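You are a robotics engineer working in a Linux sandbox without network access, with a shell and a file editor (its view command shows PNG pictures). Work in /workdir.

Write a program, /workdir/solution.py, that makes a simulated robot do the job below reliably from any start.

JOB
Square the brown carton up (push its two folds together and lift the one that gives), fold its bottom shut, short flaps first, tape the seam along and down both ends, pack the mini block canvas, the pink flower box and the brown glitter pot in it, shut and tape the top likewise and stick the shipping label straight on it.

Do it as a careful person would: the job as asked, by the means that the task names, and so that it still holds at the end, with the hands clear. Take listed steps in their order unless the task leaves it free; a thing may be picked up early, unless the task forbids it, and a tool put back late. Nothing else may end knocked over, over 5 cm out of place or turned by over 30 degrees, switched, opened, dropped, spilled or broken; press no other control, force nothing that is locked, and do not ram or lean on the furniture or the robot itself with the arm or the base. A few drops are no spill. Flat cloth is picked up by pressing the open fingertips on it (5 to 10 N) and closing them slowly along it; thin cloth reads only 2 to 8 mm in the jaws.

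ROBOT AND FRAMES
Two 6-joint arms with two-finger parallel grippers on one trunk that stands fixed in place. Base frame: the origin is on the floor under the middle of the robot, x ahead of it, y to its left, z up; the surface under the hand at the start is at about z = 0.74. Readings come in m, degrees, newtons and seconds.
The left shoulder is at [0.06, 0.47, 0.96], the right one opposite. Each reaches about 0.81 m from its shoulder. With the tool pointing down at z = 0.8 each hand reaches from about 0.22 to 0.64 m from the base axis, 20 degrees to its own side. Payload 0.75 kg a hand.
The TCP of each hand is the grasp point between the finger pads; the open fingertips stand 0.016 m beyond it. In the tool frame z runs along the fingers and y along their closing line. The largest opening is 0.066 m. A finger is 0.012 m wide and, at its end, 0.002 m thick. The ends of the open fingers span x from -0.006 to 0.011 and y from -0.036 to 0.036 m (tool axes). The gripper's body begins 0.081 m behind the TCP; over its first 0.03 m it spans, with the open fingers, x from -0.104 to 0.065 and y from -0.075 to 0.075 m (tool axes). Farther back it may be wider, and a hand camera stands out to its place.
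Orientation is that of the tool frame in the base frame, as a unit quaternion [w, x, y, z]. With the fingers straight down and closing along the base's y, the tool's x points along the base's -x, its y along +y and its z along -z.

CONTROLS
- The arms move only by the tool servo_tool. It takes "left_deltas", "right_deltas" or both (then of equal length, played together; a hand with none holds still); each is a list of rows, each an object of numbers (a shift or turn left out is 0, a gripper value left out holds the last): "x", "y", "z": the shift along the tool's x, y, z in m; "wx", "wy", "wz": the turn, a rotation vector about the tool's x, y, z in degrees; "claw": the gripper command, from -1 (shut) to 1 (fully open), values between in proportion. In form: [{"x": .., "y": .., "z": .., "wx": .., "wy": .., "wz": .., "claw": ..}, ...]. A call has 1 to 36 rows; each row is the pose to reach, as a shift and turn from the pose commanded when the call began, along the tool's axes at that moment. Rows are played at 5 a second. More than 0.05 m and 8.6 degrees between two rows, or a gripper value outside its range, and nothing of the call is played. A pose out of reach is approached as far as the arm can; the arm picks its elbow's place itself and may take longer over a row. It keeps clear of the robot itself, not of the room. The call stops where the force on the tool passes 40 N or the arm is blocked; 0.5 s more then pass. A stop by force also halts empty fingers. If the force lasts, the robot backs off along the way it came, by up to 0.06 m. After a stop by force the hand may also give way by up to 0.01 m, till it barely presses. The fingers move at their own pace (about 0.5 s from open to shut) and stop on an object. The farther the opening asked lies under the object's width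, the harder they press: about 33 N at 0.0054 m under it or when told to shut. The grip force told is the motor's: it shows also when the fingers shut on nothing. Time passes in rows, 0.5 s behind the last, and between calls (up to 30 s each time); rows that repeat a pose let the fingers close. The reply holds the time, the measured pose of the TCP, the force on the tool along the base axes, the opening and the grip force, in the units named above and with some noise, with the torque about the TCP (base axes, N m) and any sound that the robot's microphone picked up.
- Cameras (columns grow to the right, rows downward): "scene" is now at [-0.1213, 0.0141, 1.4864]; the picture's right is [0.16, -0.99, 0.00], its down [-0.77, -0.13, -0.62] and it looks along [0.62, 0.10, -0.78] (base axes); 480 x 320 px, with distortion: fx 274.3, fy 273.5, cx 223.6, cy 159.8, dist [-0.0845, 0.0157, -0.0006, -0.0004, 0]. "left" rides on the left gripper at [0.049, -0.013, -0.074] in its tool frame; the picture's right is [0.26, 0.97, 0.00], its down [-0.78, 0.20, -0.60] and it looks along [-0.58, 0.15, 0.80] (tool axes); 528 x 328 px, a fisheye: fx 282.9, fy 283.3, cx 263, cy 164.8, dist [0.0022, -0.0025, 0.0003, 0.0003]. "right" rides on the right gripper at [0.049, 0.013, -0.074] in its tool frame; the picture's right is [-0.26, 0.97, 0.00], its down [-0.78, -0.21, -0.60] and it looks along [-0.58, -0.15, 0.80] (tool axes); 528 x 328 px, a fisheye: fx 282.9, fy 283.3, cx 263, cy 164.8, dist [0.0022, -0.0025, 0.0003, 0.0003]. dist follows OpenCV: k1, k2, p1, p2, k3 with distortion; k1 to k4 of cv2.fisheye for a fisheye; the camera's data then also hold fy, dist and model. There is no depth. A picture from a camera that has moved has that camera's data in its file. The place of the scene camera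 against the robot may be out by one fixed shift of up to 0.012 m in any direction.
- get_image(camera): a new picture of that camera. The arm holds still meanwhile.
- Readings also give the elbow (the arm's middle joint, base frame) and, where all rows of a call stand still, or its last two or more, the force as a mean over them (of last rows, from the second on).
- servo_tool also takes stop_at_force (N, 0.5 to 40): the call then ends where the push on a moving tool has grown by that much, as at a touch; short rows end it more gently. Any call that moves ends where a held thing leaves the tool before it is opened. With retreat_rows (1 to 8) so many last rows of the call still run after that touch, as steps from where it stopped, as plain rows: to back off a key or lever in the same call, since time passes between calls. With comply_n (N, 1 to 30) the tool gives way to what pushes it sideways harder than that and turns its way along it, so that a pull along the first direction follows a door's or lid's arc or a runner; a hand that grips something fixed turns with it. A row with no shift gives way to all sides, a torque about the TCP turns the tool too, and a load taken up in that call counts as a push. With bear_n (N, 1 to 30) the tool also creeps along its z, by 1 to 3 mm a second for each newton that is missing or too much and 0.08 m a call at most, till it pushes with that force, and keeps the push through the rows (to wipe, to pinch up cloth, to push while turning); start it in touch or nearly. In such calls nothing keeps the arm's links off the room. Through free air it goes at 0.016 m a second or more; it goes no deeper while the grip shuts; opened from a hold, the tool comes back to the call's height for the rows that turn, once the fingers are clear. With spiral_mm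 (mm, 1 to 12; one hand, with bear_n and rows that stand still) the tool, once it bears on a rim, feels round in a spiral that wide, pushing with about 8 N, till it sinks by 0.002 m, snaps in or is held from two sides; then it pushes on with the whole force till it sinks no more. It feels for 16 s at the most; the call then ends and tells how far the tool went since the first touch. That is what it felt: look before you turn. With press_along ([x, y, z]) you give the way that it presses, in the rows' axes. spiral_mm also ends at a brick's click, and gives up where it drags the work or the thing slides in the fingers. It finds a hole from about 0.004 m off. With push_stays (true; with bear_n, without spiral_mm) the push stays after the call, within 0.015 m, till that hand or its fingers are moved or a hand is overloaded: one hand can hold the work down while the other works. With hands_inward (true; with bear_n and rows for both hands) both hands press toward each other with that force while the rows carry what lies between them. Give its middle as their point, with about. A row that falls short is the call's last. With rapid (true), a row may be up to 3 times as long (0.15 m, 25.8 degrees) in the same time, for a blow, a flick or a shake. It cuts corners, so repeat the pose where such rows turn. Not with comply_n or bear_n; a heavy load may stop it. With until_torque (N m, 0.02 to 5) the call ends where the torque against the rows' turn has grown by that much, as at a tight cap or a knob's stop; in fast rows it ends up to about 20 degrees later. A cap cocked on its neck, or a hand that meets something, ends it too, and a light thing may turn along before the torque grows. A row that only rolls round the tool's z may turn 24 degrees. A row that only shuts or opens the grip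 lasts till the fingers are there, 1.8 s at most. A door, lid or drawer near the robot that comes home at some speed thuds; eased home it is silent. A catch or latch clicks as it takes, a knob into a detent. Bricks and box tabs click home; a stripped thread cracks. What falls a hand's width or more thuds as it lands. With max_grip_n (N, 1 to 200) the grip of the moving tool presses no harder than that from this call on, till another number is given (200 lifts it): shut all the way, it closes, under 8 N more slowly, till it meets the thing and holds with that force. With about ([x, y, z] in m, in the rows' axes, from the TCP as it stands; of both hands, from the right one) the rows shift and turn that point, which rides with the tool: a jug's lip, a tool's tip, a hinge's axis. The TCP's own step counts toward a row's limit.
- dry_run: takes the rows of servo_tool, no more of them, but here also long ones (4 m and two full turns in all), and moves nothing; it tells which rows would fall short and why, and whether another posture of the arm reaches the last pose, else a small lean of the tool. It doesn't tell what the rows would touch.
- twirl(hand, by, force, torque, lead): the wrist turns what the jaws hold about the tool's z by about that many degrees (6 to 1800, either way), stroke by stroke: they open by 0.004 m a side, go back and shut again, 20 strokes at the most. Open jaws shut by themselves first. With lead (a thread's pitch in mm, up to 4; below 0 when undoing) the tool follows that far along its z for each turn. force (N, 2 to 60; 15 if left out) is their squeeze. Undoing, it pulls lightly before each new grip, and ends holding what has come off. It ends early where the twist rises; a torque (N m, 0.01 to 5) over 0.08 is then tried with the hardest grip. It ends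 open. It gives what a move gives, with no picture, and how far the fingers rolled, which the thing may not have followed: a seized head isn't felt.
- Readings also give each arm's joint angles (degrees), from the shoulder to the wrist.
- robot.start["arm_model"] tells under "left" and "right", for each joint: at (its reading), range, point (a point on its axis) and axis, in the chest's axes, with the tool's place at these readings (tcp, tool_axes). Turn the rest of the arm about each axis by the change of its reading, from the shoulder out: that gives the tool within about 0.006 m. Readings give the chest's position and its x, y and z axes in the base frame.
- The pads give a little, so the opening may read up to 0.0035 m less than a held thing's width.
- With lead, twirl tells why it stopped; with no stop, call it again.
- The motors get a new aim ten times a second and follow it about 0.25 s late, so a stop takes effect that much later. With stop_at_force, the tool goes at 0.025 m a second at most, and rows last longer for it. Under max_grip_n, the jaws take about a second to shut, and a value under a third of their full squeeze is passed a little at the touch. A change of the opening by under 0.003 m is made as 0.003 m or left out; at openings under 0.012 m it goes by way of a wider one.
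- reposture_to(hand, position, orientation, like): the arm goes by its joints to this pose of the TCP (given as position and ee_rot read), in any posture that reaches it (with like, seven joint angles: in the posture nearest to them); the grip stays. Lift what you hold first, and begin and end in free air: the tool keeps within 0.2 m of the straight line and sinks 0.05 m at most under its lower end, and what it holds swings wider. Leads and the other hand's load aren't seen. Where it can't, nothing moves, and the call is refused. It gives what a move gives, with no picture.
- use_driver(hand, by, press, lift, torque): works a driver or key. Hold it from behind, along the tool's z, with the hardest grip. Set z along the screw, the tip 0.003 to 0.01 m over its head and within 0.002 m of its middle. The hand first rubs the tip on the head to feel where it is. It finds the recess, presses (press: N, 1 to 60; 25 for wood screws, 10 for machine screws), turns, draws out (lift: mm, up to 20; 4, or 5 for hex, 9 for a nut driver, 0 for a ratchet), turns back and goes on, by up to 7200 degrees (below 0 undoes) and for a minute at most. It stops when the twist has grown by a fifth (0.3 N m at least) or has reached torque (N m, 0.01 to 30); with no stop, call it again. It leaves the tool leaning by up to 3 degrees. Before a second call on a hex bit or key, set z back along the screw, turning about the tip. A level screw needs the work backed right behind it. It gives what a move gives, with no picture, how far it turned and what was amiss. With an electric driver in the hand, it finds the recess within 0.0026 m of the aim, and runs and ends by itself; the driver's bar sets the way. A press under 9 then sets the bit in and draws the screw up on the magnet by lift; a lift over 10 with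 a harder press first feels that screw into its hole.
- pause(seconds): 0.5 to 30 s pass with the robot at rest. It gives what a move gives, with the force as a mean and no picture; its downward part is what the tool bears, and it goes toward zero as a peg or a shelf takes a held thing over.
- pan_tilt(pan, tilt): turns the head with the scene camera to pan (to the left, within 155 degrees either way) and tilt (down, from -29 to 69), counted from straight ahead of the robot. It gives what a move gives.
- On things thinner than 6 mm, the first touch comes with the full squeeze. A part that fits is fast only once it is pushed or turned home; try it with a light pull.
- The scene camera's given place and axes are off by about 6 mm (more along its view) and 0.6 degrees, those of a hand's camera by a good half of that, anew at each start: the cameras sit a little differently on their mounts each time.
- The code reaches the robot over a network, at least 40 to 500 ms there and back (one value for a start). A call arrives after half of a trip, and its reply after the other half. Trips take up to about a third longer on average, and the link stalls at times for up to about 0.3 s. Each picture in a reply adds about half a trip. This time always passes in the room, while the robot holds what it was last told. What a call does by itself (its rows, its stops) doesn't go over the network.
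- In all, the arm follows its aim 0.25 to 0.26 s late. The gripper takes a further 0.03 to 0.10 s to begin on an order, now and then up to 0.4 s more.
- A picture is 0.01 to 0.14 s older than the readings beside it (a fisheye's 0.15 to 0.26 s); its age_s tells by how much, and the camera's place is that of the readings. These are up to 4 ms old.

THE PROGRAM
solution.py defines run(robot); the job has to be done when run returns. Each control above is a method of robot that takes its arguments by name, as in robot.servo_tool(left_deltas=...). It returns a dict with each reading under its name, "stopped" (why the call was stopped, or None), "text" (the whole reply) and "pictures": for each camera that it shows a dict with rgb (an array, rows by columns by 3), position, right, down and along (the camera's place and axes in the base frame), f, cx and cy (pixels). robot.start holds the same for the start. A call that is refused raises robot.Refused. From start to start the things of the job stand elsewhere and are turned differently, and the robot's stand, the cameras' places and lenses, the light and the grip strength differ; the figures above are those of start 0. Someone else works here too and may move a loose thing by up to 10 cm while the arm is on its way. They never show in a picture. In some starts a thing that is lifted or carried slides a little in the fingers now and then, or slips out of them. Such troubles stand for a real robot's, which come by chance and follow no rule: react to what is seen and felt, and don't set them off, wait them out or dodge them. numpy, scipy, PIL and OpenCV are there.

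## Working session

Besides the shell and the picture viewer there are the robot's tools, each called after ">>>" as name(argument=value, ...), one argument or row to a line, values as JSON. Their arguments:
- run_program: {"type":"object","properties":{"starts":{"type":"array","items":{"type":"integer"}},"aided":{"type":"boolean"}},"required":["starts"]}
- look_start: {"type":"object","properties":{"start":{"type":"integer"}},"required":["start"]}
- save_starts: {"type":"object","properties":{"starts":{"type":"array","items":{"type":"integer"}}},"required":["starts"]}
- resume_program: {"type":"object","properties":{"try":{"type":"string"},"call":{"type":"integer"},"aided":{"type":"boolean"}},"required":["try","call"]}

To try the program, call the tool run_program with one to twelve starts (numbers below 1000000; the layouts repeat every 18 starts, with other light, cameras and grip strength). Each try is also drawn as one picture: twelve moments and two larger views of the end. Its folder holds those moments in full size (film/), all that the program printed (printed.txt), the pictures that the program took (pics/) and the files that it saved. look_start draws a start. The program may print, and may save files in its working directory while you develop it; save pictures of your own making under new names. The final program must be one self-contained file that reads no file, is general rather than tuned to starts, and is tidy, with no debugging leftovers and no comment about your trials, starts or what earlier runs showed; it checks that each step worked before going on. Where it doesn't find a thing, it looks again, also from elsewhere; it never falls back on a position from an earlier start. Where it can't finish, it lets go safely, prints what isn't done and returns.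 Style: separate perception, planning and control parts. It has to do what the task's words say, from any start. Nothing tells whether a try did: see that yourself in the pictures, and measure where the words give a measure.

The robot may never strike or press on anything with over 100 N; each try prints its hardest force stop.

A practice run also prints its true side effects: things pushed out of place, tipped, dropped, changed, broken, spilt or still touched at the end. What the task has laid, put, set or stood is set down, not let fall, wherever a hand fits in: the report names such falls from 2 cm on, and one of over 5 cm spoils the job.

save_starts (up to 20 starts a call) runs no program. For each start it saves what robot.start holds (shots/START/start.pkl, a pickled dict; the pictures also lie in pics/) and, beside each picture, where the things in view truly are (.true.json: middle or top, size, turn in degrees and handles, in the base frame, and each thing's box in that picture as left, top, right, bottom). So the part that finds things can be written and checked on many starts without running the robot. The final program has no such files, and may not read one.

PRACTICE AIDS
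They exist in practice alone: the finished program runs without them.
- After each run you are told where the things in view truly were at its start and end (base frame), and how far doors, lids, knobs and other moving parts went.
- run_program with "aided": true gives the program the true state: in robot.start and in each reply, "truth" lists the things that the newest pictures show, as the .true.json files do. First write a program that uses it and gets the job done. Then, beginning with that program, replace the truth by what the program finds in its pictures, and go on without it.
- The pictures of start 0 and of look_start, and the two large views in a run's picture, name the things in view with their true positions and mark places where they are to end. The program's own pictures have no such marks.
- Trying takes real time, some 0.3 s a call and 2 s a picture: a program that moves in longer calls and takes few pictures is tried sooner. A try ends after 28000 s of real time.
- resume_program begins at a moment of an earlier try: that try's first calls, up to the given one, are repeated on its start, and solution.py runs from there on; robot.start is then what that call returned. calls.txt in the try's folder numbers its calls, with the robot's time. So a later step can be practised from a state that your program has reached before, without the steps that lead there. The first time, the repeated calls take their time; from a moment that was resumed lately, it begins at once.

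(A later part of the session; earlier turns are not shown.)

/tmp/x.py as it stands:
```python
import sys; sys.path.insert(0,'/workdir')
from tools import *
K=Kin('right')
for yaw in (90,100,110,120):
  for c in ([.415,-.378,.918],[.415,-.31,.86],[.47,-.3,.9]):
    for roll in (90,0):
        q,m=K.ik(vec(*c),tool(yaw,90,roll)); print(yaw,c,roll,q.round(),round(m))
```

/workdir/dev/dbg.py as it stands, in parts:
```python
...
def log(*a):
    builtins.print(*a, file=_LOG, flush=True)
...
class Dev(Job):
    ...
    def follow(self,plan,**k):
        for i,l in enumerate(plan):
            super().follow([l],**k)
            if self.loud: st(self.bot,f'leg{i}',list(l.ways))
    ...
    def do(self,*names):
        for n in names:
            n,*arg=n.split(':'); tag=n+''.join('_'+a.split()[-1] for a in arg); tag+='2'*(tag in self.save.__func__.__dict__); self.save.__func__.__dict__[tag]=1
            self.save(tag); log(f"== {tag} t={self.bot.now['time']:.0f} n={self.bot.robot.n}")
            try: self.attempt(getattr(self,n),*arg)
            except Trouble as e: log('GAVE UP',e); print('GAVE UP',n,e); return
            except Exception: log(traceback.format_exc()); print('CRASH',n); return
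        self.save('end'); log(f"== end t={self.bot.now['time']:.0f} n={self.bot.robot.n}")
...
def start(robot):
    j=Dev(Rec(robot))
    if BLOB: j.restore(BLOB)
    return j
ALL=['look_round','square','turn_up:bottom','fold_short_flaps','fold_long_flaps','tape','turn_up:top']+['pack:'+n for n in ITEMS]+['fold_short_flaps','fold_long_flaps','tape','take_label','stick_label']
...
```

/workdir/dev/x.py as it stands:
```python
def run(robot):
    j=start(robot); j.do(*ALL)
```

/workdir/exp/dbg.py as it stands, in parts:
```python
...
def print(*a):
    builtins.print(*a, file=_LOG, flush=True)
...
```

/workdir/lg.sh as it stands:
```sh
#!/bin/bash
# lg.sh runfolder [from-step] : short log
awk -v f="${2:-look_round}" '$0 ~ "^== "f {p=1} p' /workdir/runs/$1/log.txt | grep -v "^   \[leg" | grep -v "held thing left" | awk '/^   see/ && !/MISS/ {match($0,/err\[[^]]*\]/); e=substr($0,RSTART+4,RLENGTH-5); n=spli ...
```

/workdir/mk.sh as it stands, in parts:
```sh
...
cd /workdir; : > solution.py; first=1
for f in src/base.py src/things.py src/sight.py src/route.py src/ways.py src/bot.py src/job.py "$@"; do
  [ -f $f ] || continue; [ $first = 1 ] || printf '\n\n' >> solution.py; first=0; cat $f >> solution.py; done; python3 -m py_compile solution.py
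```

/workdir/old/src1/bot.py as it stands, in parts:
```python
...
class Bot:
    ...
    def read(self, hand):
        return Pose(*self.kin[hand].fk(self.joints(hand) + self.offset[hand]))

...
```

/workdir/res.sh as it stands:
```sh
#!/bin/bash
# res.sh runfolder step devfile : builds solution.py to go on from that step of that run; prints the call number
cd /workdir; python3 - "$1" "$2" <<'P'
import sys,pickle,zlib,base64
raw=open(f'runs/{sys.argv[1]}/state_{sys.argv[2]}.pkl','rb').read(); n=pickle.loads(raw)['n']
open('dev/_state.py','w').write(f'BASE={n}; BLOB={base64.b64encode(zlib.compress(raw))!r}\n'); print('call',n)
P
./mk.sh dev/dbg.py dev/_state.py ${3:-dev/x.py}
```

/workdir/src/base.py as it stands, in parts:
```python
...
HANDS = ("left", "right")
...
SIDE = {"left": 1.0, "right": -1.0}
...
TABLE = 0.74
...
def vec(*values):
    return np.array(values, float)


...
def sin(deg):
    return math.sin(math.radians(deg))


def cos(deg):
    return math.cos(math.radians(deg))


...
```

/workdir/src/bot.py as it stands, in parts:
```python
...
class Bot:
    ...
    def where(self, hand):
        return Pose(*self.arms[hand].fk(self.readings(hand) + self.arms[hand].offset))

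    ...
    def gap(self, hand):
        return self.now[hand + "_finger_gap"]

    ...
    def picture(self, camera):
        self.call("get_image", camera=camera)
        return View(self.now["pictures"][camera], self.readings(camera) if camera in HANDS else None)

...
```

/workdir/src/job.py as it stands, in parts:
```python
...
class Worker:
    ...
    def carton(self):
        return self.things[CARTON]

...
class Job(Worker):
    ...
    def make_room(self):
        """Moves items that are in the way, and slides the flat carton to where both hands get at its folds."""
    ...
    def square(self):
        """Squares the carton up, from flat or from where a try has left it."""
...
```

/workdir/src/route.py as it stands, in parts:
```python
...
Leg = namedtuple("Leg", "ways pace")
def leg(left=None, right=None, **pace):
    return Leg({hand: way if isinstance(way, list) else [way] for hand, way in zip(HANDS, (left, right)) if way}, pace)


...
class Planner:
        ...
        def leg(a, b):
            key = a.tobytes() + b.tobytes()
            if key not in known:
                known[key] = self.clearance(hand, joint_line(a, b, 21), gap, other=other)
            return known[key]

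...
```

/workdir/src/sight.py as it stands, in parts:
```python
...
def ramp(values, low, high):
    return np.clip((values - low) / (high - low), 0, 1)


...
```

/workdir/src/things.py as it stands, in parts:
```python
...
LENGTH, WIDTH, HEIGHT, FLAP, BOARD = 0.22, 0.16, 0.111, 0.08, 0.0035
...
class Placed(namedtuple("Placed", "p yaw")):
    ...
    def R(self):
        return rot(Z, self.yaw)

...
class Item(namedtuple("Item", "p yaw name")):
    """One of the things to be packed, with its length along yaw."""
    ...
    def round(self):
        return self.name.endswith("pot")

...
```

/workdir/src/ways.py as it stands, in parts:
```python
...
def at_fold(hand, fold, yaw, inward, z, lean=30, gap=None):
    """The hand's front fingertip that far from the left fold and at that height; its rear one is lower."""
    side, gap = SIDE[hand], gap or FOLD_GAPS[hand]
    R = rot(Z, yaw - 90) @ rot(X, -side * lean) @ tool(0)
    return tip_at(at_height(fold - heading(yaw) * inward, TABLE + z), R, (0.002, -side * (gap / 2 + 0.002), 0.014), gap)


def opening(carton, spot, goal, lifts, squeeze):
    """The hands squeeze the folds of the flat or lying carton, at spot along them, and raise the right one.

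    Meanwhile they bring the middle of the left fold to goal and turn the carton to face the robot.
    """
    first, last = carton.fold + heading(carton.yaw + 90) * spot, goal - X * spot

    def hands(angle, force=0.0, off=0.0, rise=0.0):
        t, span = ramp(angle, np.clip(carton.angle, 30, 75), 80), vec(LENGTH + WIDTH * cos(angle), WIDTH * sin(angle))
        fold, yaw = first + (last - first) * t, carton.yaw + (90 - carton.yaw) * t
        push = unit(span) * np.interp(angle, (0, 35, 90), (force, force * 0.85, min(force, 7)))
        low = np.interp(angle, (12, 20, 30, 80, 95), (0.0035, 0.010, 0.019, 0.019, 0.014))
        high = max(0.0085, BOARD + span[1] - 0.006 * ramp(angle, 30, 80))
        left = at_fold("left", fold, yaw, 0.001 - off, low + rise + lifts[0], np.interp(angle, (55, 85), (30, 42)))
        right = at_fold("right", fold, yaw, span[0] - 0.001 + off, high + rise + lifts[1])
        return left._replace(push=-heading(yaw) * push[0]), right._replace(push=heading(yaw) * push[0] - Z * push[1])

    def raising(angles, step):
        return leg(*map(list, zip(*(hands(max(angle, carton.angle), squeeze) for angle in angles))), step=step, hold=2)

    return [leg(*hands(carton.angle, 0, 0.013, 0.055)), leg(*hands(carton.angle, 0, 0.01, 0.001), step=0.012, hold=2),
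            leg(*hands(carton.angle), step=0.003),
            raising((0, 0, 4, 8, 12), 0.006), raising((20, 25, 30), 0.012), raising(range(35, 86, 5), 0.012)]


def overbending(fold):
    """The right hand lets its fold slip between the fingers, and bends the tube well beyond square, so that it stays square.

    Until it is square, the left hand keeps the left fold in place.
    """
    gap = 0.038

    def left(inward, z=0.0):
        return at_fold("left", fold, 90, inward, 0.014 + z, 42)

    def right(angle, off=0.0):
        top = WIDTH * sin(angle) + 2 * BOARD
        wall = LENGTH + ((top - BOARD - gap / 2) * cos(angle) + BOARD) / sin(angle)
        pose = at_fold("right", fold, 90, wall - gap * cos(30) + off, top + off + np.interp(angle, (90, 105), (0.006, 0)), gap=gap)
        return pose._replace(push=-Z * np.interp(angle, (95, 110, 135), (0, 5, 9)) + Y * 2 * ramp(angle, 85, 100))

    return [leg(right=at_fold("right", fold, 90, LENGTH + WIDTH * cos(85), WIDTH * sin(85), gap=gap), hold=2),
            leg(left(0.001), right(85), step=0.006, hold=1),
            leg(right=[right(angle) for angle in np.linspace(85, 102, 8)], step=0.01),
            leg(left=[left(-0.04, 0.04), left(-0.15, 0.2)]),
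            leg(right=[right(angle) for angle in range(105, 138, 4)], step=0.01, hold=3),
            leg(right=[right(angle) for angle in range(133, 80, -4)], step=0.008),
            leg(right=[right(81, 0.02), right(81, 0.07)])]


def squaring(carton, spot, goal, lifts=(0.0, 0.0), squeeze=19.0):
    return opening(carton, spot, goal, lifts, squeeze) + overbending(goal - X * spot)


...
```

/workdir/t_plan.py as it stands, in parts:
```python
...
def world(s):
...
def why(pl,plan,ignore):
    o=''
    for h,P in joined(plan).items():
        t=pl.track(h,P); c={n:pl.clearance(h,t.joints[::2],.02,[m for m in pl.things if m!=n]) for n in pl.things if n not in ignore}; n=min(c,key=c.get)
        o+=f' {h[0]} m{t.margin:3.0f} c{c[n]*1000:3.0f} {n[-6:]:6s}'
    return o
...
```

>>> run_program(
  starts=[0,1,2],
  aided=true,
)

```text
start 0: the program ran to its end; ended at 181 s after 104 calls; force stops 0; side effects: none; picture: runs/088_start0/film.png
truly, at the start (base frame, m): brown carton middle [0.422, -0.118, 0.742], turned -86.0 degrees; mini block canvas middle [0.333, 0.07, 0.757], turned -72.0 degrees; brown carton inside top [0.373, -0.122, 0.823], turned -86.0 degrees; pink flower box middle [0.364, 0.203, 0.757], turned -141.0 degrees; brown glitter pot middle [0.497, 0.037, 0.76], turned -92.0 degrees; shipping label middle [0.49, 0.184, 0.815], turned -94.0 degrees; label feeder middle [0.516, 0.182, 0.777], turned -94.0 degrees; brown carton back bottom flap middle [0.339, -0.285, 0.751], turned to 0.0 degrees (shut 90.0, open 0.0); brown carton left bottom flap middle [0.328, -0.095, 0.748], turned to 0.0 degrees (shut 90.0, open 0.0); brown carton back wall middle [0.435, -0.278, 0.751], turned to 178.0 degrees (shut 90.0, open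 0.0); brown carton left wall middle [0.42, -0.088, 0.748], turned to 2.0 degrees (shut 90.0, open 0.0); brown carton front bottom flap middle [0.326, -0.125, 0.742], turned to 0.0 degrees (shut 90.0, open 0.0); brown carton back top flap middle [0.531, -0.27, 0.751], turned to 0.0 degrees (shut 90.0, open 0.0); brown carton left top flap middle [0.512, -0.081, 0.748], turned to 0.0 degrees (shut 90.0, open 0.0); brown carton front top flap middle [0.518, -0.111, 0.742], turned to 0.0 degrees (shut 90.0, open 0.0); carton leaflet middle [0.728, -0.132, 0.873], turned -94.0 degrees
truly, at the end (base frame, m): brown carton middle [0.449, -0.216, 0.742], turned -114.0 degrees; mini block canvas middle [0.384, 0.317, 0.757], turned 70.0 degrees; pink flower box middle [0.364, 0.203, 0.757], turned -141.0 degrees; brown glitter pot middle [0.497, 0.037, 0.76], turned -92.0 degrees; shipping label middle [0.49, 0.184, 0.815], turned -94.0 degrees; brown carton right wall middle [0.394, -0.338, 0.82], turned to 74.1 degrees (shut 90.0, open 0.0); brown carton right top flap middle [0.478, -0.376, 0.82], turned to 0.2 degrees (shut 90.0, open 0.0); brown carton right bottom flap middle [0.31, -0.3, 0.82], turned to -0.0 degrees (shut 90.0, open 0.0); brown carton back wall middle [0.431, -0.256, 0.899], turned to 105.9 degrees (shut 90.0, open 0.0); brown carton back top flap middle [0.519, -0.295, 0.899], turned to 0.1 degrees (shut 90.0, open 0.0); brown carton back bottom flap middle [0.343, -0.217, 0.899], turned to 0.2 degrees (shut 90.0, open 0.0); label feeder middle [0.516, 0.182, 0.777], turned -94.0 degrees; red tape gun middle [0.531, -0.47, 0.769], turned -4.0 degrees; brown carton front top flap middle [0.536, -0.256, 0.742], turned to 0.5 degrees (shut 90.0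, open 0.0); brown carton front bottom flap middle [0.361, -0.177, 0.742], turned to 0.4 degrees (shut 90.0, open 0.0); brown carton left bottom flap middle [0.401, -0.096, 0.821], turned to -0.0 degrees (shut 90.0, open 0.0)
truly, parts that move: brown carton back bottom flap turns from 90 (shut) to 0 (open) degrees: 0 at the start, 0 to 0.2 on the way, 0.2 at the end; brown carton left bottom flap turns from 90 (shut) to 0 (open) degrees: 0 at the start, 0 to 0 on the way, -0 at the end; brown carton back wall turns from 90 (shut) to 0 (open) degrees: 178 at the start, 45 to 178 on the way, 105.9 at the end; brown carton left wall turns from 90 (shut) to 0 (open) degrees: 2 at the start, 2 to 135 on the way, 74.1 at the end; brown carton front bottom flap turns from 90 (shut) to 0 (open) degrees: 0 at the start, 0 to 0.4 on the way, 0.4 at the end; brown carton back top flap turns from 90 (shut) to 0 (open) degrees: 0 at the start, 0 to 0.1 on the way, 0.1 at the end; brown carton left top flap turns from 90 (shut) to 0 (open) degrees: 0 at the start, 0 to 0 on the way, -0 at the end; brown carton front top flap turns from 90 (shut) to 0 (open) degrees: 0 at the start, 0 to 0.5 on the way, 0.5 at the end
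trouble: the carton does not stay square
trouble: the hands have no room or no reach for it
trouble: the hands have no room or no reach for it
trouble: the hands have no room or no reach for it
trouble: the hands have no room or no reach for it
GAVE UP square the hands have no room or no reach for it

start 1: the program ran to its end; ended at 218 s after 134 calls; force stops 0; side effects: none; picture: runs/088_start1/film.png
truly, at the start (base frame, m): brown carton middle [0.413, -0.122, 0.742], turned -94.0 degrees; mini block canvas middle [0.299, 0.066, 0.757], turned -100.0 degrees; brown carton inside top [0.364, -0.119, 0.823], turned -94.0 degrees; pink flower box middle [0.326, 0.215, 0.757], turned 162.0 degrees; brown glitter pot middle [0.41, 0.093, 0.76], turned -62.0 degrees; shipping label middle [0.556, 0.093, 0.815], turned -69.0 degrees; brown carton left bottom flap middle [0.323, -0.086, 0.748], turned to 0.0 degrees (shut 90.0, open 0.0); brown carton front bottom flap middle [0.317, -0.116, 0.742], turned to 0.0 degrees (shut 90.0, open 0.0); brown carton left wall middle [0.415, -0.092, 0.748], turned to 2.0 degrees (shut 90.0, open 0.0); label feeder middle [0.58, 0.102, 0.777], turned -69.0 degrees; brown carton back bottom flap middle [0.306, -0.275, 0.751], turned to 0.0 degrees (shut 90.0, open 0.0); brown carton back wall middle [0.402, -0.282, 0.751], turned to 178.0 degrees (shut 90.0, open 0.0); brown carton left top flap middle [0.507, -0.099, 0.748], turned to 0.0 degrees (shut 90.0, open 0.0); brown carton front top flap middle [0.509, -0.129, 0.742], turned to 0.0 degrees (shut 90.0, open 0.0); brown carton back top flap middle [0.498, -0.288, 0.751], turned to 0.0 degrees (shut 90.0, open 0.0); carton leaflet middle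 [0.667, -0.206, 0.873], turned -90.0 degrees
truly, at the end (base frame, m): brown carton middle [0.416, -0.229, 0.742], turned -102.0 degrees; mini block canvas middle [0.457, 0.24, 0.757], turned 70.0 degrees; pink flower box middle [0.326, 0.215, 0.757], turned 162.0 degrees; brown glitter pot middle [0.418, 0.162, 0.76], turned -82.0 degrees; shipping label middle [0.556, 0.093, 0.815], turned -69.0 degrees; brown carton right wall middle [0.387, -0.366, 0.818], turned to 69.5 degrees (shut 90.0, open 0.0); brown carton right bottom flap middle [0.297, -0.347, 0.818], turned to -0.0 degrees (shut 90.0, open 0.0); brown carton back wall middle [0.404, -0.284, 0.895], turned to 110.5 degrees (shut 90.0, open 0.0); brown carton back bottom flap middle [0.31, -0.264, 0.895], turned to 0.2 degrees (shut 90.0, open 0.0); red tape gun middle [0.406, -0.531, 0.769], turned 13.0 degrees; brown carton right top flap middle [0.478, -0.385, 0.818], turned to -0.0 degrees (shut 90.0, open 0.0); brown carton back top flap middle [0.499, -0.303, 0.895], turned to 0.2 degrees (shut 90.0, open 0.0); brown carton front bottom flap middle [0.321, -0.21, 0.742], turned to 0.6 degrees (shut 90.0, open 0.0); label feeder middle [0.58, 0.102, 0.777], turned -69.0 degrees; brown carton left wall middle [0.433, -0.147, 0.819], turned to 69.5 degrees (shut 90.0, open 0.0); brown carton left bottom flap middle [0.342, -0.128, 0.819], turned to -0.0 degrees (shut 90.0, open 0.0)
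truly, parts that move: brown carton left bottom flap turns from 90 (shut) to 0 (open) degrees: 0 at the start, 0 to 0 on the way, -0 at the end; brown carton front bottom flap turns from 90 (shut) to 0 (open) degrees: 0 at the start, 0 to 0.8 on the way, 0.6 at the end; brown carton left wall turns from 90 (shut) to 0 (open) degrees: 2 at the start, 2 to 135 on the way, 69.5 at the end; brown carton back bottom flap turns from 90 (shut) to 0 (open) degrees: 0 at the start, 0 to 0.2 on the way, 0.2 at the end; brown carton back wall turns from 90 (shut) to 0 (open) degrees: 178 at the start, 45 to 178 on the way, 110.5 at the end; brown carton left top flap turns from 90 (shut) to 0 (open) degrees: 0 at the start, 0 to 0 on the way, 0 at the end; brown carton front top flap turns from 90 (shut) to 0 (open) degrees: 0 at the start, 0 to 0.4 on the way, 0.4 at the end; brown carton back top flap turns from 90 (shut) to 0 (open) degrees: 0 at the start, 0 to 0.2 on the way, 0.2 at the end
trouble: the carton does not stay square
trouble: the hands have no room or no reach for it
trouble: the hands have no room or no reach for it
trouble: the hands have no room or no reach for it
trouble: the hands have no room or no reach for it
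GAVE UP square the hands have no room or no reach for it

start 2: the program ran to its end; ended at 173 s after 105 calls; force stops 0; side effects: none; picture: runs/088_start2/film.png
truly, at the start (base frame, m): brown carton middle [0.442, -0.074, 0.742], turned -91.0 degrees; mini block canvas middle [0.443, 0.182, 0.757], turned -56.0 degrees; brown carton inside top [0.392, -0.073, 0.823], turned -91.0 degrees; pink flower box middle [0.431, 0.28, 0.757], turned 92.0 degrees; brown glitter pot middle [0.541, 0.116, 0.76], turned 159.0 degrees; shipping label middle [0.549, 0.256, 0.815], turned -94.0 degrees; brown carton left bottom flap middle [0.35, -0.042, 0.748], turned to 0.0 degrees (shut 90.0, open 0.0); brown carton front bottom flap middle [0.346, -0.072, 0.742], turned to 0.0 degrees (shut 90.0, open 0.0); brown carton left wall middle [0.442, -0.044, 0.748], turned to 2.0 degrees (shut 90.0, open 0.0); brown carton back bottom flap middle [0.342, -0.232, 0.751], turned to 0.0 degrees (shut 90.0, open 0.0); brown carton back wall middle [0.439, -0.234, 0.751], turned to 178.0 degrees (shut 90.0, open 0.0); brown carton left top flap middle [0.535, -0.046, 0.748], turned to 0.0 degrees (shut 90.0, open 0.0); brown carton front top flap middle [0.538, -0.076, 0.742], turned to 0.0 degrees (shut 90.0, open 0.0); brown carton back top flap middle [0.535, -0.236, 0.751], turned to 0.0 degrees (shut 90.0, open 0.0); label feeder middle [0.575, 0.254, 0.777], turned -94.0 degrees; carton leaflet middle [0.715, -0.061, 0.873], turned -95.0 degrees
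truly, at the end (base frame, m): brown carton middle [0.439, -0.222, 0.742], turned -115.0 degrees; mini block canvas middle [0.443, 0.182, 0.757], turned -56.0 degrees; brown carton inside top [0.394, -0.201, 0.823], turned -115.0 degrees; pink flower box middle [0.431, 0.28, 0.757], turned 92.0 degrees; brown glitter pot middle [0.541, 0.116, 0.76], turned 159.0 degrees; shipping label middle [0.549, 0.256, 0.815], turned -94.0 degrees; brown carton right wall middle [0.383, -0.343, 0.82], turned to 74.5 degrees (shut 90.0, open 0.0); brown carton right top flap middle [0.466, -0.382, 0.82], turned to -0.0 degrees (shut 90.0, open 0.0); brown carton right bottom flap middle [0.299, -0.304, 0.82], turned to -0.0 degrees (shut 90.0, open 0.0); brown carton back wall middle [0.421, -0.261, 0.9], turned to 105.5 degrees (shut 90.0, open 0.0); brown carton back top flap middle [0.508, -0.301, 0.9], turned to 0.2 degrees (shut 90.0, open 0.0); brown carton back bottom flap middle [0.333, -0.22, 0.9], turned to 0.2 degrees (shut 90.0, open 0.0); red tape gun middle [0.539, -0.426, 0.769], turned 3.0 degrees; label feeder middle [0.575, 0.254, 0.777], turned -94.0 degrees; brown carton front top flap middle [0.526, -0.263, 0.742], turned to 0.1 degrees (shut 90.0, open 0.0); brown carton front bottom flap middle [0.351, -0.182, 0.742], turned to 0.9 degrees (shut 90.0, open 0.0)
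truly, parts that move: brown carton left bottom flap turns from 90 (shut) to 0 (open) degrees: 0 at the start, 0 to 0 on the way, -0 at the end; brown carton front bottom flap turns from 90 (shut) to 0 (open) degrees: 0 at the start, 0 to 1.1 on the way, 0.9 at the end; brown carton left wall turns from 90 (shut) to 0 (open) degrees: 2 at the start, 2 to 135 on the way, 74.5 at the end; brown carton back bottom flap turns from 90 (shut) to 0 (open) degrees: 0 at the start, 0 to 0.2 on the way, 0.2 at the end; brown carton back wall turns from 90 (shut) to 0 (open) degrees: 178 at the start, 45 to 178 on the way, 105.5 at the end; brown carton left top flap turns from 90 (shut) to 0 (open) degrees: 0 at the start, 0 to 0 on the way, 0 at the end; brown carton front top flap turns from 90 (shut) to 0 (open) degrees: 0 at the start, 0 to 0.1 on the way, 0.1 at the end; brown carton back top flap turns from 90 (shut) to 0 (open) degrees: 0 at the start, 0 to 0.2 on the way, 0.2 at the end
trouble: the carton does not stay square
trouble: the hands have no room or no reach for it
trouble: the hands have no room or no reach for it
trouble: the hands have no room or no reach for it
trouble: the hands have no room or no reach for it
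GAVE UP square the hands have no room or no reach for it
```

```bash
cd /workdir && ./lg.sh 088_start0 square | head -20; sed -n 72,96p runs/088_start0/calls.txt | tr '\n' ';'; ls runs/088_start0/film
```

```text
== square t=88 n=49
   choose 0.06 [0, array([ 0.4 , -0.06,  0.74])] 0s
   sure 0.32  bw=149 lw=31 rw=31
   recognised n=104 back [ 0.439 -0.232] 66 a75 err[-1.  4. -6.] -0 tilt10 bw=106 rw=74
TROUBLE n=104 t=181 the carton does not stay square
   recovered n=104
   choose -18.61 [0.035, array([ 0.4 , -0.06,  0.74])] 0s
TROUBLE n=104 t=181 the hands have no room or no reach for it
   recovered n=104
   choose -18.61 [0.035, array([ 0.4 , -0.06,  0.74])] 0s
TROUBLE n=104 t=181 the hands have no room or no reach for it
   recovered n=104
   choose -18.61 [0.035, array([ 0.4 , -0.06,  0.74])] 0s
TROUBLE n=104 t=181 the hands have no room or no reach for it
   recovered n=104
   choose -18.61 [0.035, array([ 0.4 , -0.06,  0.74])] 0s
TROUBLE n=104 t=181 the hands have no room or no reach for it
   recovered n=104
GAVE UP the hands have no room or no reach for it
72 125.1 s get_image;73 128.2 s servo_tool;74 130.8 s servo_tool;75 130.9 s get_image;76 131.8 s servo_tool;77 133.6 s servo_tool;78 134.6 s servo_tool;79 135.6 s servo_tool;80 136.5 s servo_tool;81 137.5 s servo_tool;82 138.5 s servo_tool;83 139.5 s servo_tool;84 141.3 s servo_tool;85 142.3 s servo_tool;86 143.3 s servo_tool;87 144.3 s servo_tool;88 145.3 s servo_tool;89 146.3 s servo_tool;90 147.7 s servo_tool;91 151.5 s servo_tool;92 153.7 s servo_tool;93 153.8 s get_image;94 157.5 s servo_tool;95 159.1 s servo_tool;96 161.1 s servo_tool;00_0s.png
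01_7s.png
02_28s.png
03_57s.png
04_83s.png
05_93s.png
06_93s.png
07_108s.png
08_122s.png
09_131s.png
10_154s.png
11_181s.png
```

```bash
cd /workdir && cat >> dev/dbg.py <<'E'
def sq(j,tag=''):
    j.bot.picture('scene'); T=j.bot.robot.last; g=T.get('brown carton') or {}; a=[T[k]['now'] if 'back' not in k else 180-T[k]['now'] for k in ('brown carton left wall','brown carton right wall','brown carton back wall') if k in T]
    o=''
    for h in HANDS:
        P=j.bot.where(h); gp=j.bot.gap(h); sd=SIDE[h]
        o+=f" | {h[0]} front{np.round((P.p+P.R@vec(.002,-sd*(gp/2+.002),.014))*1000)} F{np.round(j.bot.now[h+'_ft_force'])}"
    w=T.get('brown carton back wall')
    log('  SQ',tag,'root',g.get('centre'),g.get('yaw'),'back',w and w['centre'],'a',a[:1],o)
E
cat > dev/x2.py <<'E'
def run(robot):
    j=start(robot); sq(j,'0')
    plan=overbending(vec(.4,-.06,TABLE))
    for k,l in enumerate(plan):
        if k in(2,4,5):
            P=l.ways['right']
            for i in range(0,len(P),2): j.follow([Leg({'right':P[i:i+2]},dict(l.pace,hold=0))]); sq(j,f'{k}.{i}')
        else: j.follow([l]); sq(j,k)
E
./res.sh 088_start0 square dev/x2.py
```

```text
call 49
```

>>> resume_program(
  try="088_start0",
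  call=94,
  aided=true,
)

```text
start 0: the program ran to its end; ended at 187 s after 41 calls; force stops 0; side effects: none; picture: runs/089_start0/film.png
truly, at the start (base frame, m): brown carton middle [0.422, -0.118, 0.742], turned -86.0 degrees; mini block canvas middle [0.333, 0.07, 0.757], turned -72.0 degrees; brown carton inside top [0.373, -0.122, 0.823], turned -86.0 degrees; pink flower box middle [0.364, 0.203, 0.757], turned -141.0 degrees; brown glitter pot middle [0.497, 0.037, 0.76], turned -92.0 degrees; shipping label middle [0.49, 0.184, 0.815], turned -94.0 degrees; label feeder middle [0.516, 0.182, 0.777], turned -94.0 degrees; brown carton back bottom flap middle [0.339, -0.285, 0.751], turned to 0.0 degrees (shut 90.0, open 0.0); brown carton left bottom flap middle [0.328, -0.095, 0.748], turned to 0.0 degrees (shut 90.0, open 0.0); brown carton back wall middle [0.435, -0.278, 0.751], turned to 178.0 degrees (shut 90.0, open 0.0); brown carton left wall middle [0.42, -0.088, 0.748], turned to 2.0 degrees (shut 90.0, open 0.0); brown carton front bottom flap middle [0.326, -0.125, 0.742], turned to 0.0 degrees (shut 90.0, open 0.0); brown carton back top flap middle [0.531, -0.27, 0.751], turned to 0.0 degrees (shut 90.0, open 0.0); brown carton left top flap middle [0.512, -0.081, 0.748], turned to 0.0 degrees (shut 90.0, open 0.0); brown carton front top flap middle [0.518, -0.111, 0.742], turned to 0.0 degrees (shut 90.0, open 0.0); carton leaflet middle [0.728, -0.132, 0.873], turned -94.0 degrees
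truly, at the end (base frame, m): brown carton middle [0.447, -0.213, 0.742], turned -114.0 degrees; mini block canvas middle [0.384, 0.317, 0.757], turned 70.0 degrees; brown carton inside top [0.402, -0.193, 0.823], turned -114.0 degrees; pink flower box middle [0.364, 0.203, 0.757], turned -141.0 degrees; brown glitter pot middle [0.497, 0.037, 0.76], turned -92.0 degrees; shipping label middle [0.49, 0.184, 0.815], turned -94.0 degrees; brown carton back wall middle [0.431, -0.249, 0.9], turned to 104.4 degrees (shut 90.0, open 0.0); brown carton back top flap middle [0.519, -0.288, 0.9], turned to 0.1 degrees (shut 90.0, open 0.0); brown carton right wall middle [0.394, -0.333, 0.821], turned to 75.6 degrees (shut 90.0, open 0.0); brown carton right top flap middle [0.478, -0.37, 0.821], turned to 0.2 degrees (shut 90.0, open 0.0); brown carton back bottom flap middle [0.343, -0.21, 0.9], turned to 0.2 degrees (shut 90.0, open 0.0); brown carton right bottom flap middle [0.309, -0.296, 0.821], turned to -0.0 degrees (shut 90.0, open 0.0); label feeder middle [0.516, 0.182, 0.777], turned -94.0 degrees; brown carton left bottom flap middle [0.399, -0.091, 0.822], turned to -0.0 degrees (shut 90.0, open 0.0); brown carton left wall middle [0.484, -0.128, 0.822], turned to 75.6 degrees (shut 90.0, open 0.0); red tape gun middle [0.531, -0.47, 0.769], turned -4.0 degrees
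truly, parts that move: brown carton back bottom flap turns from 90 (shut) to 0 (open) degrees: 0 at the start, 0 to 0.2 on the way, 0.2 at the end; brown carton left bottom flap turns from 90 (shut) to 0 (open) degrees: 0 at the start, 0 to 0 on the way, -0 at the end; brown carton back wall turns from 90 (shut) to 0 (open) degrees: 178 at the start, 45 to 178 on the way, 104.4 at the end; brown carton left wall turns from 90 (shut) to 0 (open) degrees: 2 at the start, 2 to 135 on the way, 75.6 at the end; brown carton front bottom flap turns from 90 (shut) to 0 (open) degrees: 0 at the start, 0 to 0.8 on the way, 0.8 at the end; brown carton back top flap turns from 90 (shut) to 0 (open) degrees: 0 at the start, 0 to 0.1 on the way, 0.1 at the end; brown carton left top flap turns from 90 (shut) to 0 (open) degrees: 0 at the start, 0 to 0 on the way, -0 at the end; brown carton front top flap turns from 90 (shut) to 0 (open) degrees: 0 at the start, 0 to 0.5 on the way, 0.5 at the end
```

```bash
cd /workdir && cut -c1-190 runs/089_start0/log.txt | sed 's/  */ /g;s/\. / /g;s/\.\]/]/g'; python3 - <<'P'
import cv2,glob,numpy as np
fs=sorted(glob.glob('runs/089_start0/pics/*scene.png'))
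ims=[cv2.resize(cv2.imread(f)[100:260,130:370],None,fx=1.6,fy=1.6) for f in fs[:20]]
for k,i in enumerate(ims): cv2.putText(i,str(k),(4,14),0,.5,(0,0,255))
while len(ims)%5: ims.append(ims[-1]*0)
cv2.imwrite('v/a.png',np.vstack([np.hstack(ims[k:k+5]) for k in range(0,len(ims),5)]))
P
```

```text
 SQ 0 root [0.398, -0.179, 0.751] -90.0 back [0.398, -0.175, 0.915] a [96.3] | l front[402 -62 761] F[2 5 3] | r front[ 396 -282 905] F[-6 -2 9]
 SQ 0 root [0.403, -0.184, 0.75] -90.0 back [0.403, -0.183, 0.914] a [94.9] | l front[398 -66 762] F[3 2 2] | r front[ 400 -290 906] F[ 5 0 10]
 SQ 1 root [0.404, -0.177, 0.745] -91.0 back [0.404, -0.162, 0.908] a [93.7] | l front[404 -55 751] F[2 1 4] | r front[ 400 -269 911] F[-0 -5 -6]
 SQ 2.0 root [0.406, -0.177, 0.745] -92.0 back [0.406, -0.159, 0.908] a [94.8] | l front[407 -53 750] F[2 3 4] | r front[ 400 -266 911] F[-2 -7 -2]
 SQ 2.2 root [0.408, -0.195, 0.749] -92.0 back [0.409, -0.148, 0.906] a [104.2] | l front[409 -49 748] F[1 5 3] | r front[ 402 -256 911] F[ -8 -10 2]
 SQ 2.4 root [0.409, -0.226, 0.764] -91.0 back [0.41, -0.138, 0.902] a [121.2] | l front[409 -49 748] F[1 6 2] | r front[ 405 -246 906] F[ -9 -12 3]
 SQ 2.6 root [0.406, -0.231, 0.779] -92.0 back [0.409, -0.125, 0.903] a [132.7] | l front[409 -49 748] F[0 5 4] | r front[ 403 -232 901] F[ -7 -11 1]
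 SQ 3 root [0.407, -0.129, 0.742] -96.0 back [0.409, -0.107, 0.904] a [97.8] | l front[400 91 952] F[ 9 -7 -3] | r front[ 396 -214 904] F[-8 -4 2]
 SQ 4.0 root [0.407, -0.129, 0.742] -96.0 back [0.41, -0.09, 0.901] a [104.2] | l front[400 91 952] F[10 -7 -3] | r front[ 397 -197 901] F[-5 -2 7]
 SQ 4.2 root [0.403, -0.134, 0.742] -96.0 back [0.409, -0.071, 0.892] a [113.3] | l front[400 91 952] F[ 9 -7 -3] | r front[ 395 -178 893] F[-3 -0 8]
 SQ 4.4 root [0.396, -0.148, 0.742] -96.0 back [0.406, -0.056, 0.876] a [125.1] | l front[400 91 952] F[10 -7 -4] | r front[ 392 -163 877] F[-4 -2 7]
 SQ 4.6 root [0.393, -0.159, 0.742] -96.0 back [0.404, -0.046, 0.858] a [135.0] | l front[400 91 952] F[11 -8 -4] | r front[ 391 -154 859] F[-9 -7 11]
 SQ 4.8 root [0.397, -0.155, 0.742] -95.0 back [0.407, -0.043, 0.858] a [135.0] | l front[400 91 952] F[10 -7 -4] | r front[ 395 -150 859] F[-10 -10 21]
 SQ 5.0 root [0.393, -0.163, 0.742] -94.0 back [0.401, -0.054, 0.863] a [132.9] | l front[400 91 952] F[ 9 -7 -3] | r front[ 390 -161 863] F[ 9 6 -4]
 SQ 5.2 root [0.394, -0.162, 0.742] -94.0 back [0.401, -0.068, 0.875] a [125.9] | l front[400 91 952] F[10 -7 -3] | r front[ 391 -176 875] F[ 8 4 -4]
 SQ 5.4 root [0.398, -0.159, 0.742] -95.0 back [0.404, -0.084, 0.887] a [117.9] | l front[400 91 952] F[11 -7 -3] | r front[ 392 -191 887] F[10 5 -4]
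 SQ 5.6 root [0.403, -0.153, 0.742] -96.0 back [0.408, -0.101, 0.897] a [108.7] | l front[400 91 952] F[10 -7 -4] | r front[ 394 -208 898] F[10 5 -5]
 SQ 5.8 root [0.412, -0.148, 0.744] -98.0 back [0.414, -0.121, 0.905] a [98.8] | l front[400 91 952] F[11 -7 -3] | r front[ 396 -228 907] F[10 3 -5]
 SQ 5.10 root [0.42, -0.149, 0.746] -100.0 back [0.419, -0.143, 0.91] a [89.8] | l front[400 91 952] F[10 -7 -3] | r front[ 397 -249 915] F[11 4 -2]
 SQ 5.12 root [0.424, -0.149, 0.746] -99.0 back [0.419, -0.164, 0.909] a [82.4] | l front[400 91 952] F[ 9 -7 -3] | r front[ 398 -271 913] F[11 3 -4]
 SQ 6 root [0.447, -0.213, 0.742] -114.0 back [0.431, -0.249, 0.9] a [75.6] | l front[400 91 952] F[11 -7 -3] | r front[ 399 -342 983] F[ 1 0 -6]
```

View /workdir/v/a.png

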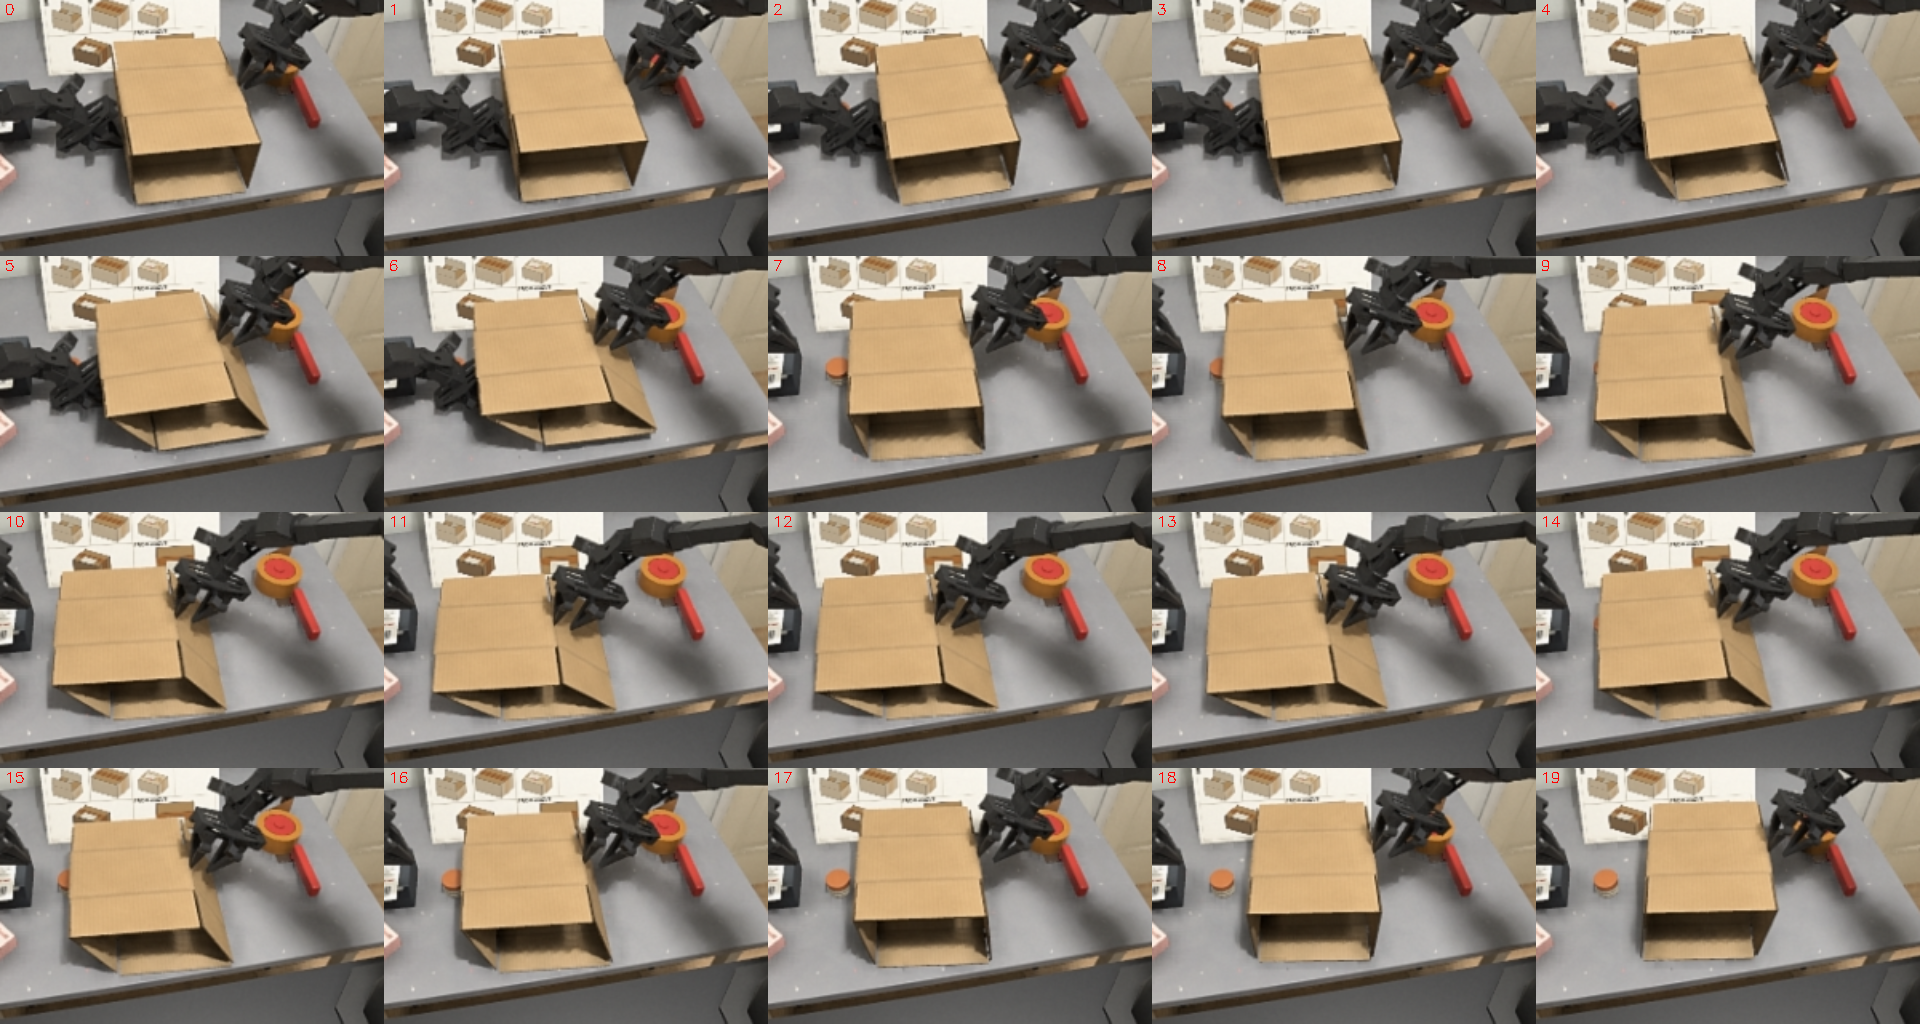

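```bash
cd /workdir
python3 - <<'P'
s=open('src/ways.py').read()
def rep(a,b,cnt=1):
    global s
    assert s.count(a)>=1,a
    s=s.replace(a,b,cnt)
def cut(a,b,new):
    global s
    i=s.index(a); k=s.index(b,i); s=s[:i]+new+s[k:]
rep("(force, force * 0.85, min(force, 7))","(force, force * 0.85, min(force, 4))")
rep("low = np.interp(angle, (12, 20, 30, 80, 95), (0.0035, 0.010, 0.019, 0.019, 0.014))","low = np.interp(angle, (12, 20, 30), (0.0035, 0.010, 0.019))")
rep("np.interp(angle, (55, 85), (30, 42)))","np.interp(angle, (50, 80), (30, 46)))")
rep("raising(range(35, 86, 5), 0.012)","raising(range(35, 81, 5), 0.012)")
cut('def overbending(','def squaring(','''def overbending(fold):
    """The right hand gets astride its fold, and bends the tube well beyond square, so that it stays square.

    The left hand keeps the left fold in place until the right one presses the tube on the table.
    """
    gap, depth = 0.05, 0.024

    def left(inward, z=0.0, force=0.0):
        return at_fold("left", fold, 90, inward, 0.021 + z, 52)._replace(push=-Y * force)

    def right(angle, lean=29, down=0.0, off=0.0):
        z = WIDTH * sin(angle) + 2 * BOARD - depth
        wall = LENGTH + ((z - BOARD) * cos(angle) + BOARD) / sin(angle)
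        pose = at_fold("right", fold, 90, wall - gap * cos(lean) + off, z + gap * sin(lean) + off, lean, gap)
        return pose._replace(push=Y * (0 if off else np.interp(angle, (100, 120), (3.5, 1))) - Z * down)

    turned = at_fold("right", fold, 90, LENGTH + WIDTH * cos(80), WIDTH * sin(80) - 0.004, 55, gap)._replace(push=Y * 3.5)
    return [leg(left(0.001, force=3.5), turned, step=0.01, hold=1),
            leg(right=[right(angle, 55) for angle in (72, 80, 88)] + [right(96, 45), right(101, 33), right(101, 29, 9)], step=0.01, hold=1),
            leg(left=[left(-0.04, 0.02), left(-0.15, 0.2)]),
            leg(right=[right(angle, down=9) for angle in range(105, 138, 4)], step=0.01, hold=3),
            leg(right=[right(angle, down=4 * ramp(angle, 100, 130)) for angle in range(133, 100, -4)] + [right(90, 35)], step=0.01),
            leg(right=[right(90, 35, off=0.015), right(90, 35, off=0.07)], step=0.015)]


''')
open('src/ways.py','w').write(s)
P
cat > dev/x2.py <<'E'
def run(robot):
    j=start(robot); j.make_room(); f=j.follow; N=[0]
    def follow(plan,**k):
        for l in plan:
            P=l.ways.get('right',[])
            if N[0]>=6 and len(P)>4:
                for i in range(0,len(P),3): f([Leg({'right':P[i:i+3]},dict(l.pace,hold=0))]); sq(j,f'{N[0]}.{i}')
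            else:
                f([l],**k)
                if N[0] or len(P)>8: N[0]=N[0] or 5; sq(j,N[0])
            N[0]+=bool(N[0])
    j.follow=follow
    j.square()
E
./res.sh 088_start0 square dev/x2.py; python3 - <<'P'
import sys; sys.argv=['x']
from t_plan import *
for s in (0,2,6,9,13):
    W,pl=world(s); f=W['brown carton']; f=f._replace(p=vec(.41,-.18,.74))
    for k in ((0,6),(6,12)): print(s,why(pl,squaring(f,0,vec(.4,-.06,.74))[k[0]:k[1]],('brown carton',)+tuple(Item.SIZES)+(('table',) if k[0]==0 else ())))
P
```

```text
call 49
0  l m 17 c 26  label r m 38 c  1 pe gun
0  l m 17 c  8 table  r m 38 c 83 pe gun
2  l m 17 c 88  label r m 40 c -1 pe gun
2  l m 17 c  8 table  r m 38 c 79 pe gun
6  l m 17 c 65  label r m 40 c -4 pe gun
6  l m 17 c  8 table  r m 38 c 74 pe gun
9  l m 17 c 26  label r m 40 c  7 pe gun
9  l m 17 c  8 table  r m 38 c 75 pe gun
13  l m 17 c  8  label r m 40 c  0 pe gun
13  l m 17 c  2  label r m 38 c 82 pe gun
```

```bash
cd /workdir && ls runs | tail -3 && tail -20 solution.py && sed -n 1,3p dev/_state.py | cut -c1-40 && sed -n 46,52p runs/088_start0/calls.txt
```

```text
088_start1
088_start2
089_start0
    w=T.get('brown carton back wall')
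    log('  SQ',tag,'root',g.get('centre'),g.get('yaw'),'back',w and w['centre'],'a',a[:1],o)


BASE=49; BLOB=b'eJyFlH1ME2ccx1toadECgTFkMrLqHyvOWWRGxeB86sgQqFaDC8ZtrNxdr31uXO/K9YpUBbuMgsRbwuYzlzkFRso2EQ3b2CJbyCHLAkH3ZobbMg2gRpyZ0aGyGSbsXiRz4WXPH/c8T5/ne59vv7/nuZDubSpGo7QqlCFoGWTPEnQVGOdH8lzPYzhNqkM/QTIkElKYgNcXtDoJliOt3gDNUxjHYUEkmJwcSbCMn+cCBI8OIkGv7ESCgXGpWw4iuyaMcrU4qkNFKMOutUeHEVwg6F180EfKkih3Nqrfr65GC9r1yOFwFE5JTXnYNTzC63NTJ+XJFGFT+ibCppXtlxI2JC0Leo7yQB7BWGiSaTD+YVaKpI6Sd4dcNqUfftD3uFS1jibd84mVpJpxmxoZrlrYhynigKCDJOaaRR2jqldOpo+1pPfViCt63/gC7CVF4uVX3/o4YR8ozv1j0L1mt2g8feP648c94Pf2wGR7U7moWIrhIcV41HqYcI7dxZgJjONZBglaGxJ0eTQ2n+NvVo6dc47/Cr5PfsVc2tAnntw0sjv55CiQ3w0NQoyfwGiMk8KHKbnGuLrGAmvNDhuqld5SK5VJMPKYjzR7AgyCq4ToTXI/J2q5pfLpE5eHwZ21d0FX/0Xxuz+3X25975qKmqmyR9cquvytedsDA6M3QeNpNxFp+xRoHrSj6lycXtfM224pHMV0vB9SPp+UmpnGcJKWres3q6M5zS+o6uxnNw6BC8nrDsSO94FkJajrqvn1cjhLXt+W/aVg6vk3HANNYm6a5GWAYfP0eE7E1VOLH0vNuwI2/DzWXlIh/rcUCuLYyKNne64mPIRI9FIMZcZpliiTys5UYH4ZpivgSe88pD1Z4+cMGwdBxYGIZcPtT8BM0pEDHc2ON7PUSkO6TmYlSJGVmd00u4vkzDhbKZGgd26I3tK9sCX/J6Crtgxt4QZmgUR1vOgx4AXq34FBBZKoHmEPTfG8hPGx/P9gMifONzhah0D58a+efel+ZBbM9AlQMWEZI91FP035kEMwSmfXCVkvKY2lz1kZycg/ujGKDnCkX/oiCbEQ8zvVg1Iv6Vjcz6MSlAF1gtEn3S03y0lRO+Ez8DlYBGkYhGFS0GGcV7mScOlM5wmq88pwmqt91Wf3wLvWRcUf8hcA7d3BfEsOgJzur0VTaFGPNYhXPZ/XJbKd2WeHrf2ixl9+OCJkgVBf88CRbbioaTDeqNmSDQ51XXrt/p4i0ZJtRHCQAm3hEPlO9wviztWLR1ufrBYHPvj8aO9vpeKxkXudHk2mmkza3L6a4Pn8/T1XQGI6XhSJ+wWcWjLRaw7cFB9ZVniizfyXeObOD38X3tbaLClJeztykmzNyzMLvZeKQajxiWYqxwM0dw+nTpwhxB8/CtStveUBRFJ1+bWFRWDF6veLp9bsFLfGxI17l5WL8UsjT5kO8aJtXVroYkuJ4isQsP4D83WXxg=='


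def run(robot):
    j=start(robot); j.make_room(); f=j.follow; N=[0]
    def follow(plan,**k):
        for l in plan:
            P=l.ways.get('right',[])
            if N[0]>=6 and len(P)>4:
                for i in range(0,len(P),3): f([Leg({'right':P[i:i+3]},dict(l.pace,hold=0))]); sq(j,f'{N[0]}.{i}')
            else:
                f([l],**k)
                if N[0] or len(P)>8: N[0]=N[0] or 5; sq(j,N[0])
            N[0]+=bool(N[0])
    j.follow=follow
    j.square()
BASE=49; BLOB=b'eJyFlH1ME2ccx1toadECgTFk
46 88.3 s servo_tool
47 88.4 s get_image
48 88.5 s get_image
49 92.8 s get_image
50 93.2 s get_image
51 93.3 s get_image
52 93.5 s get_image
```

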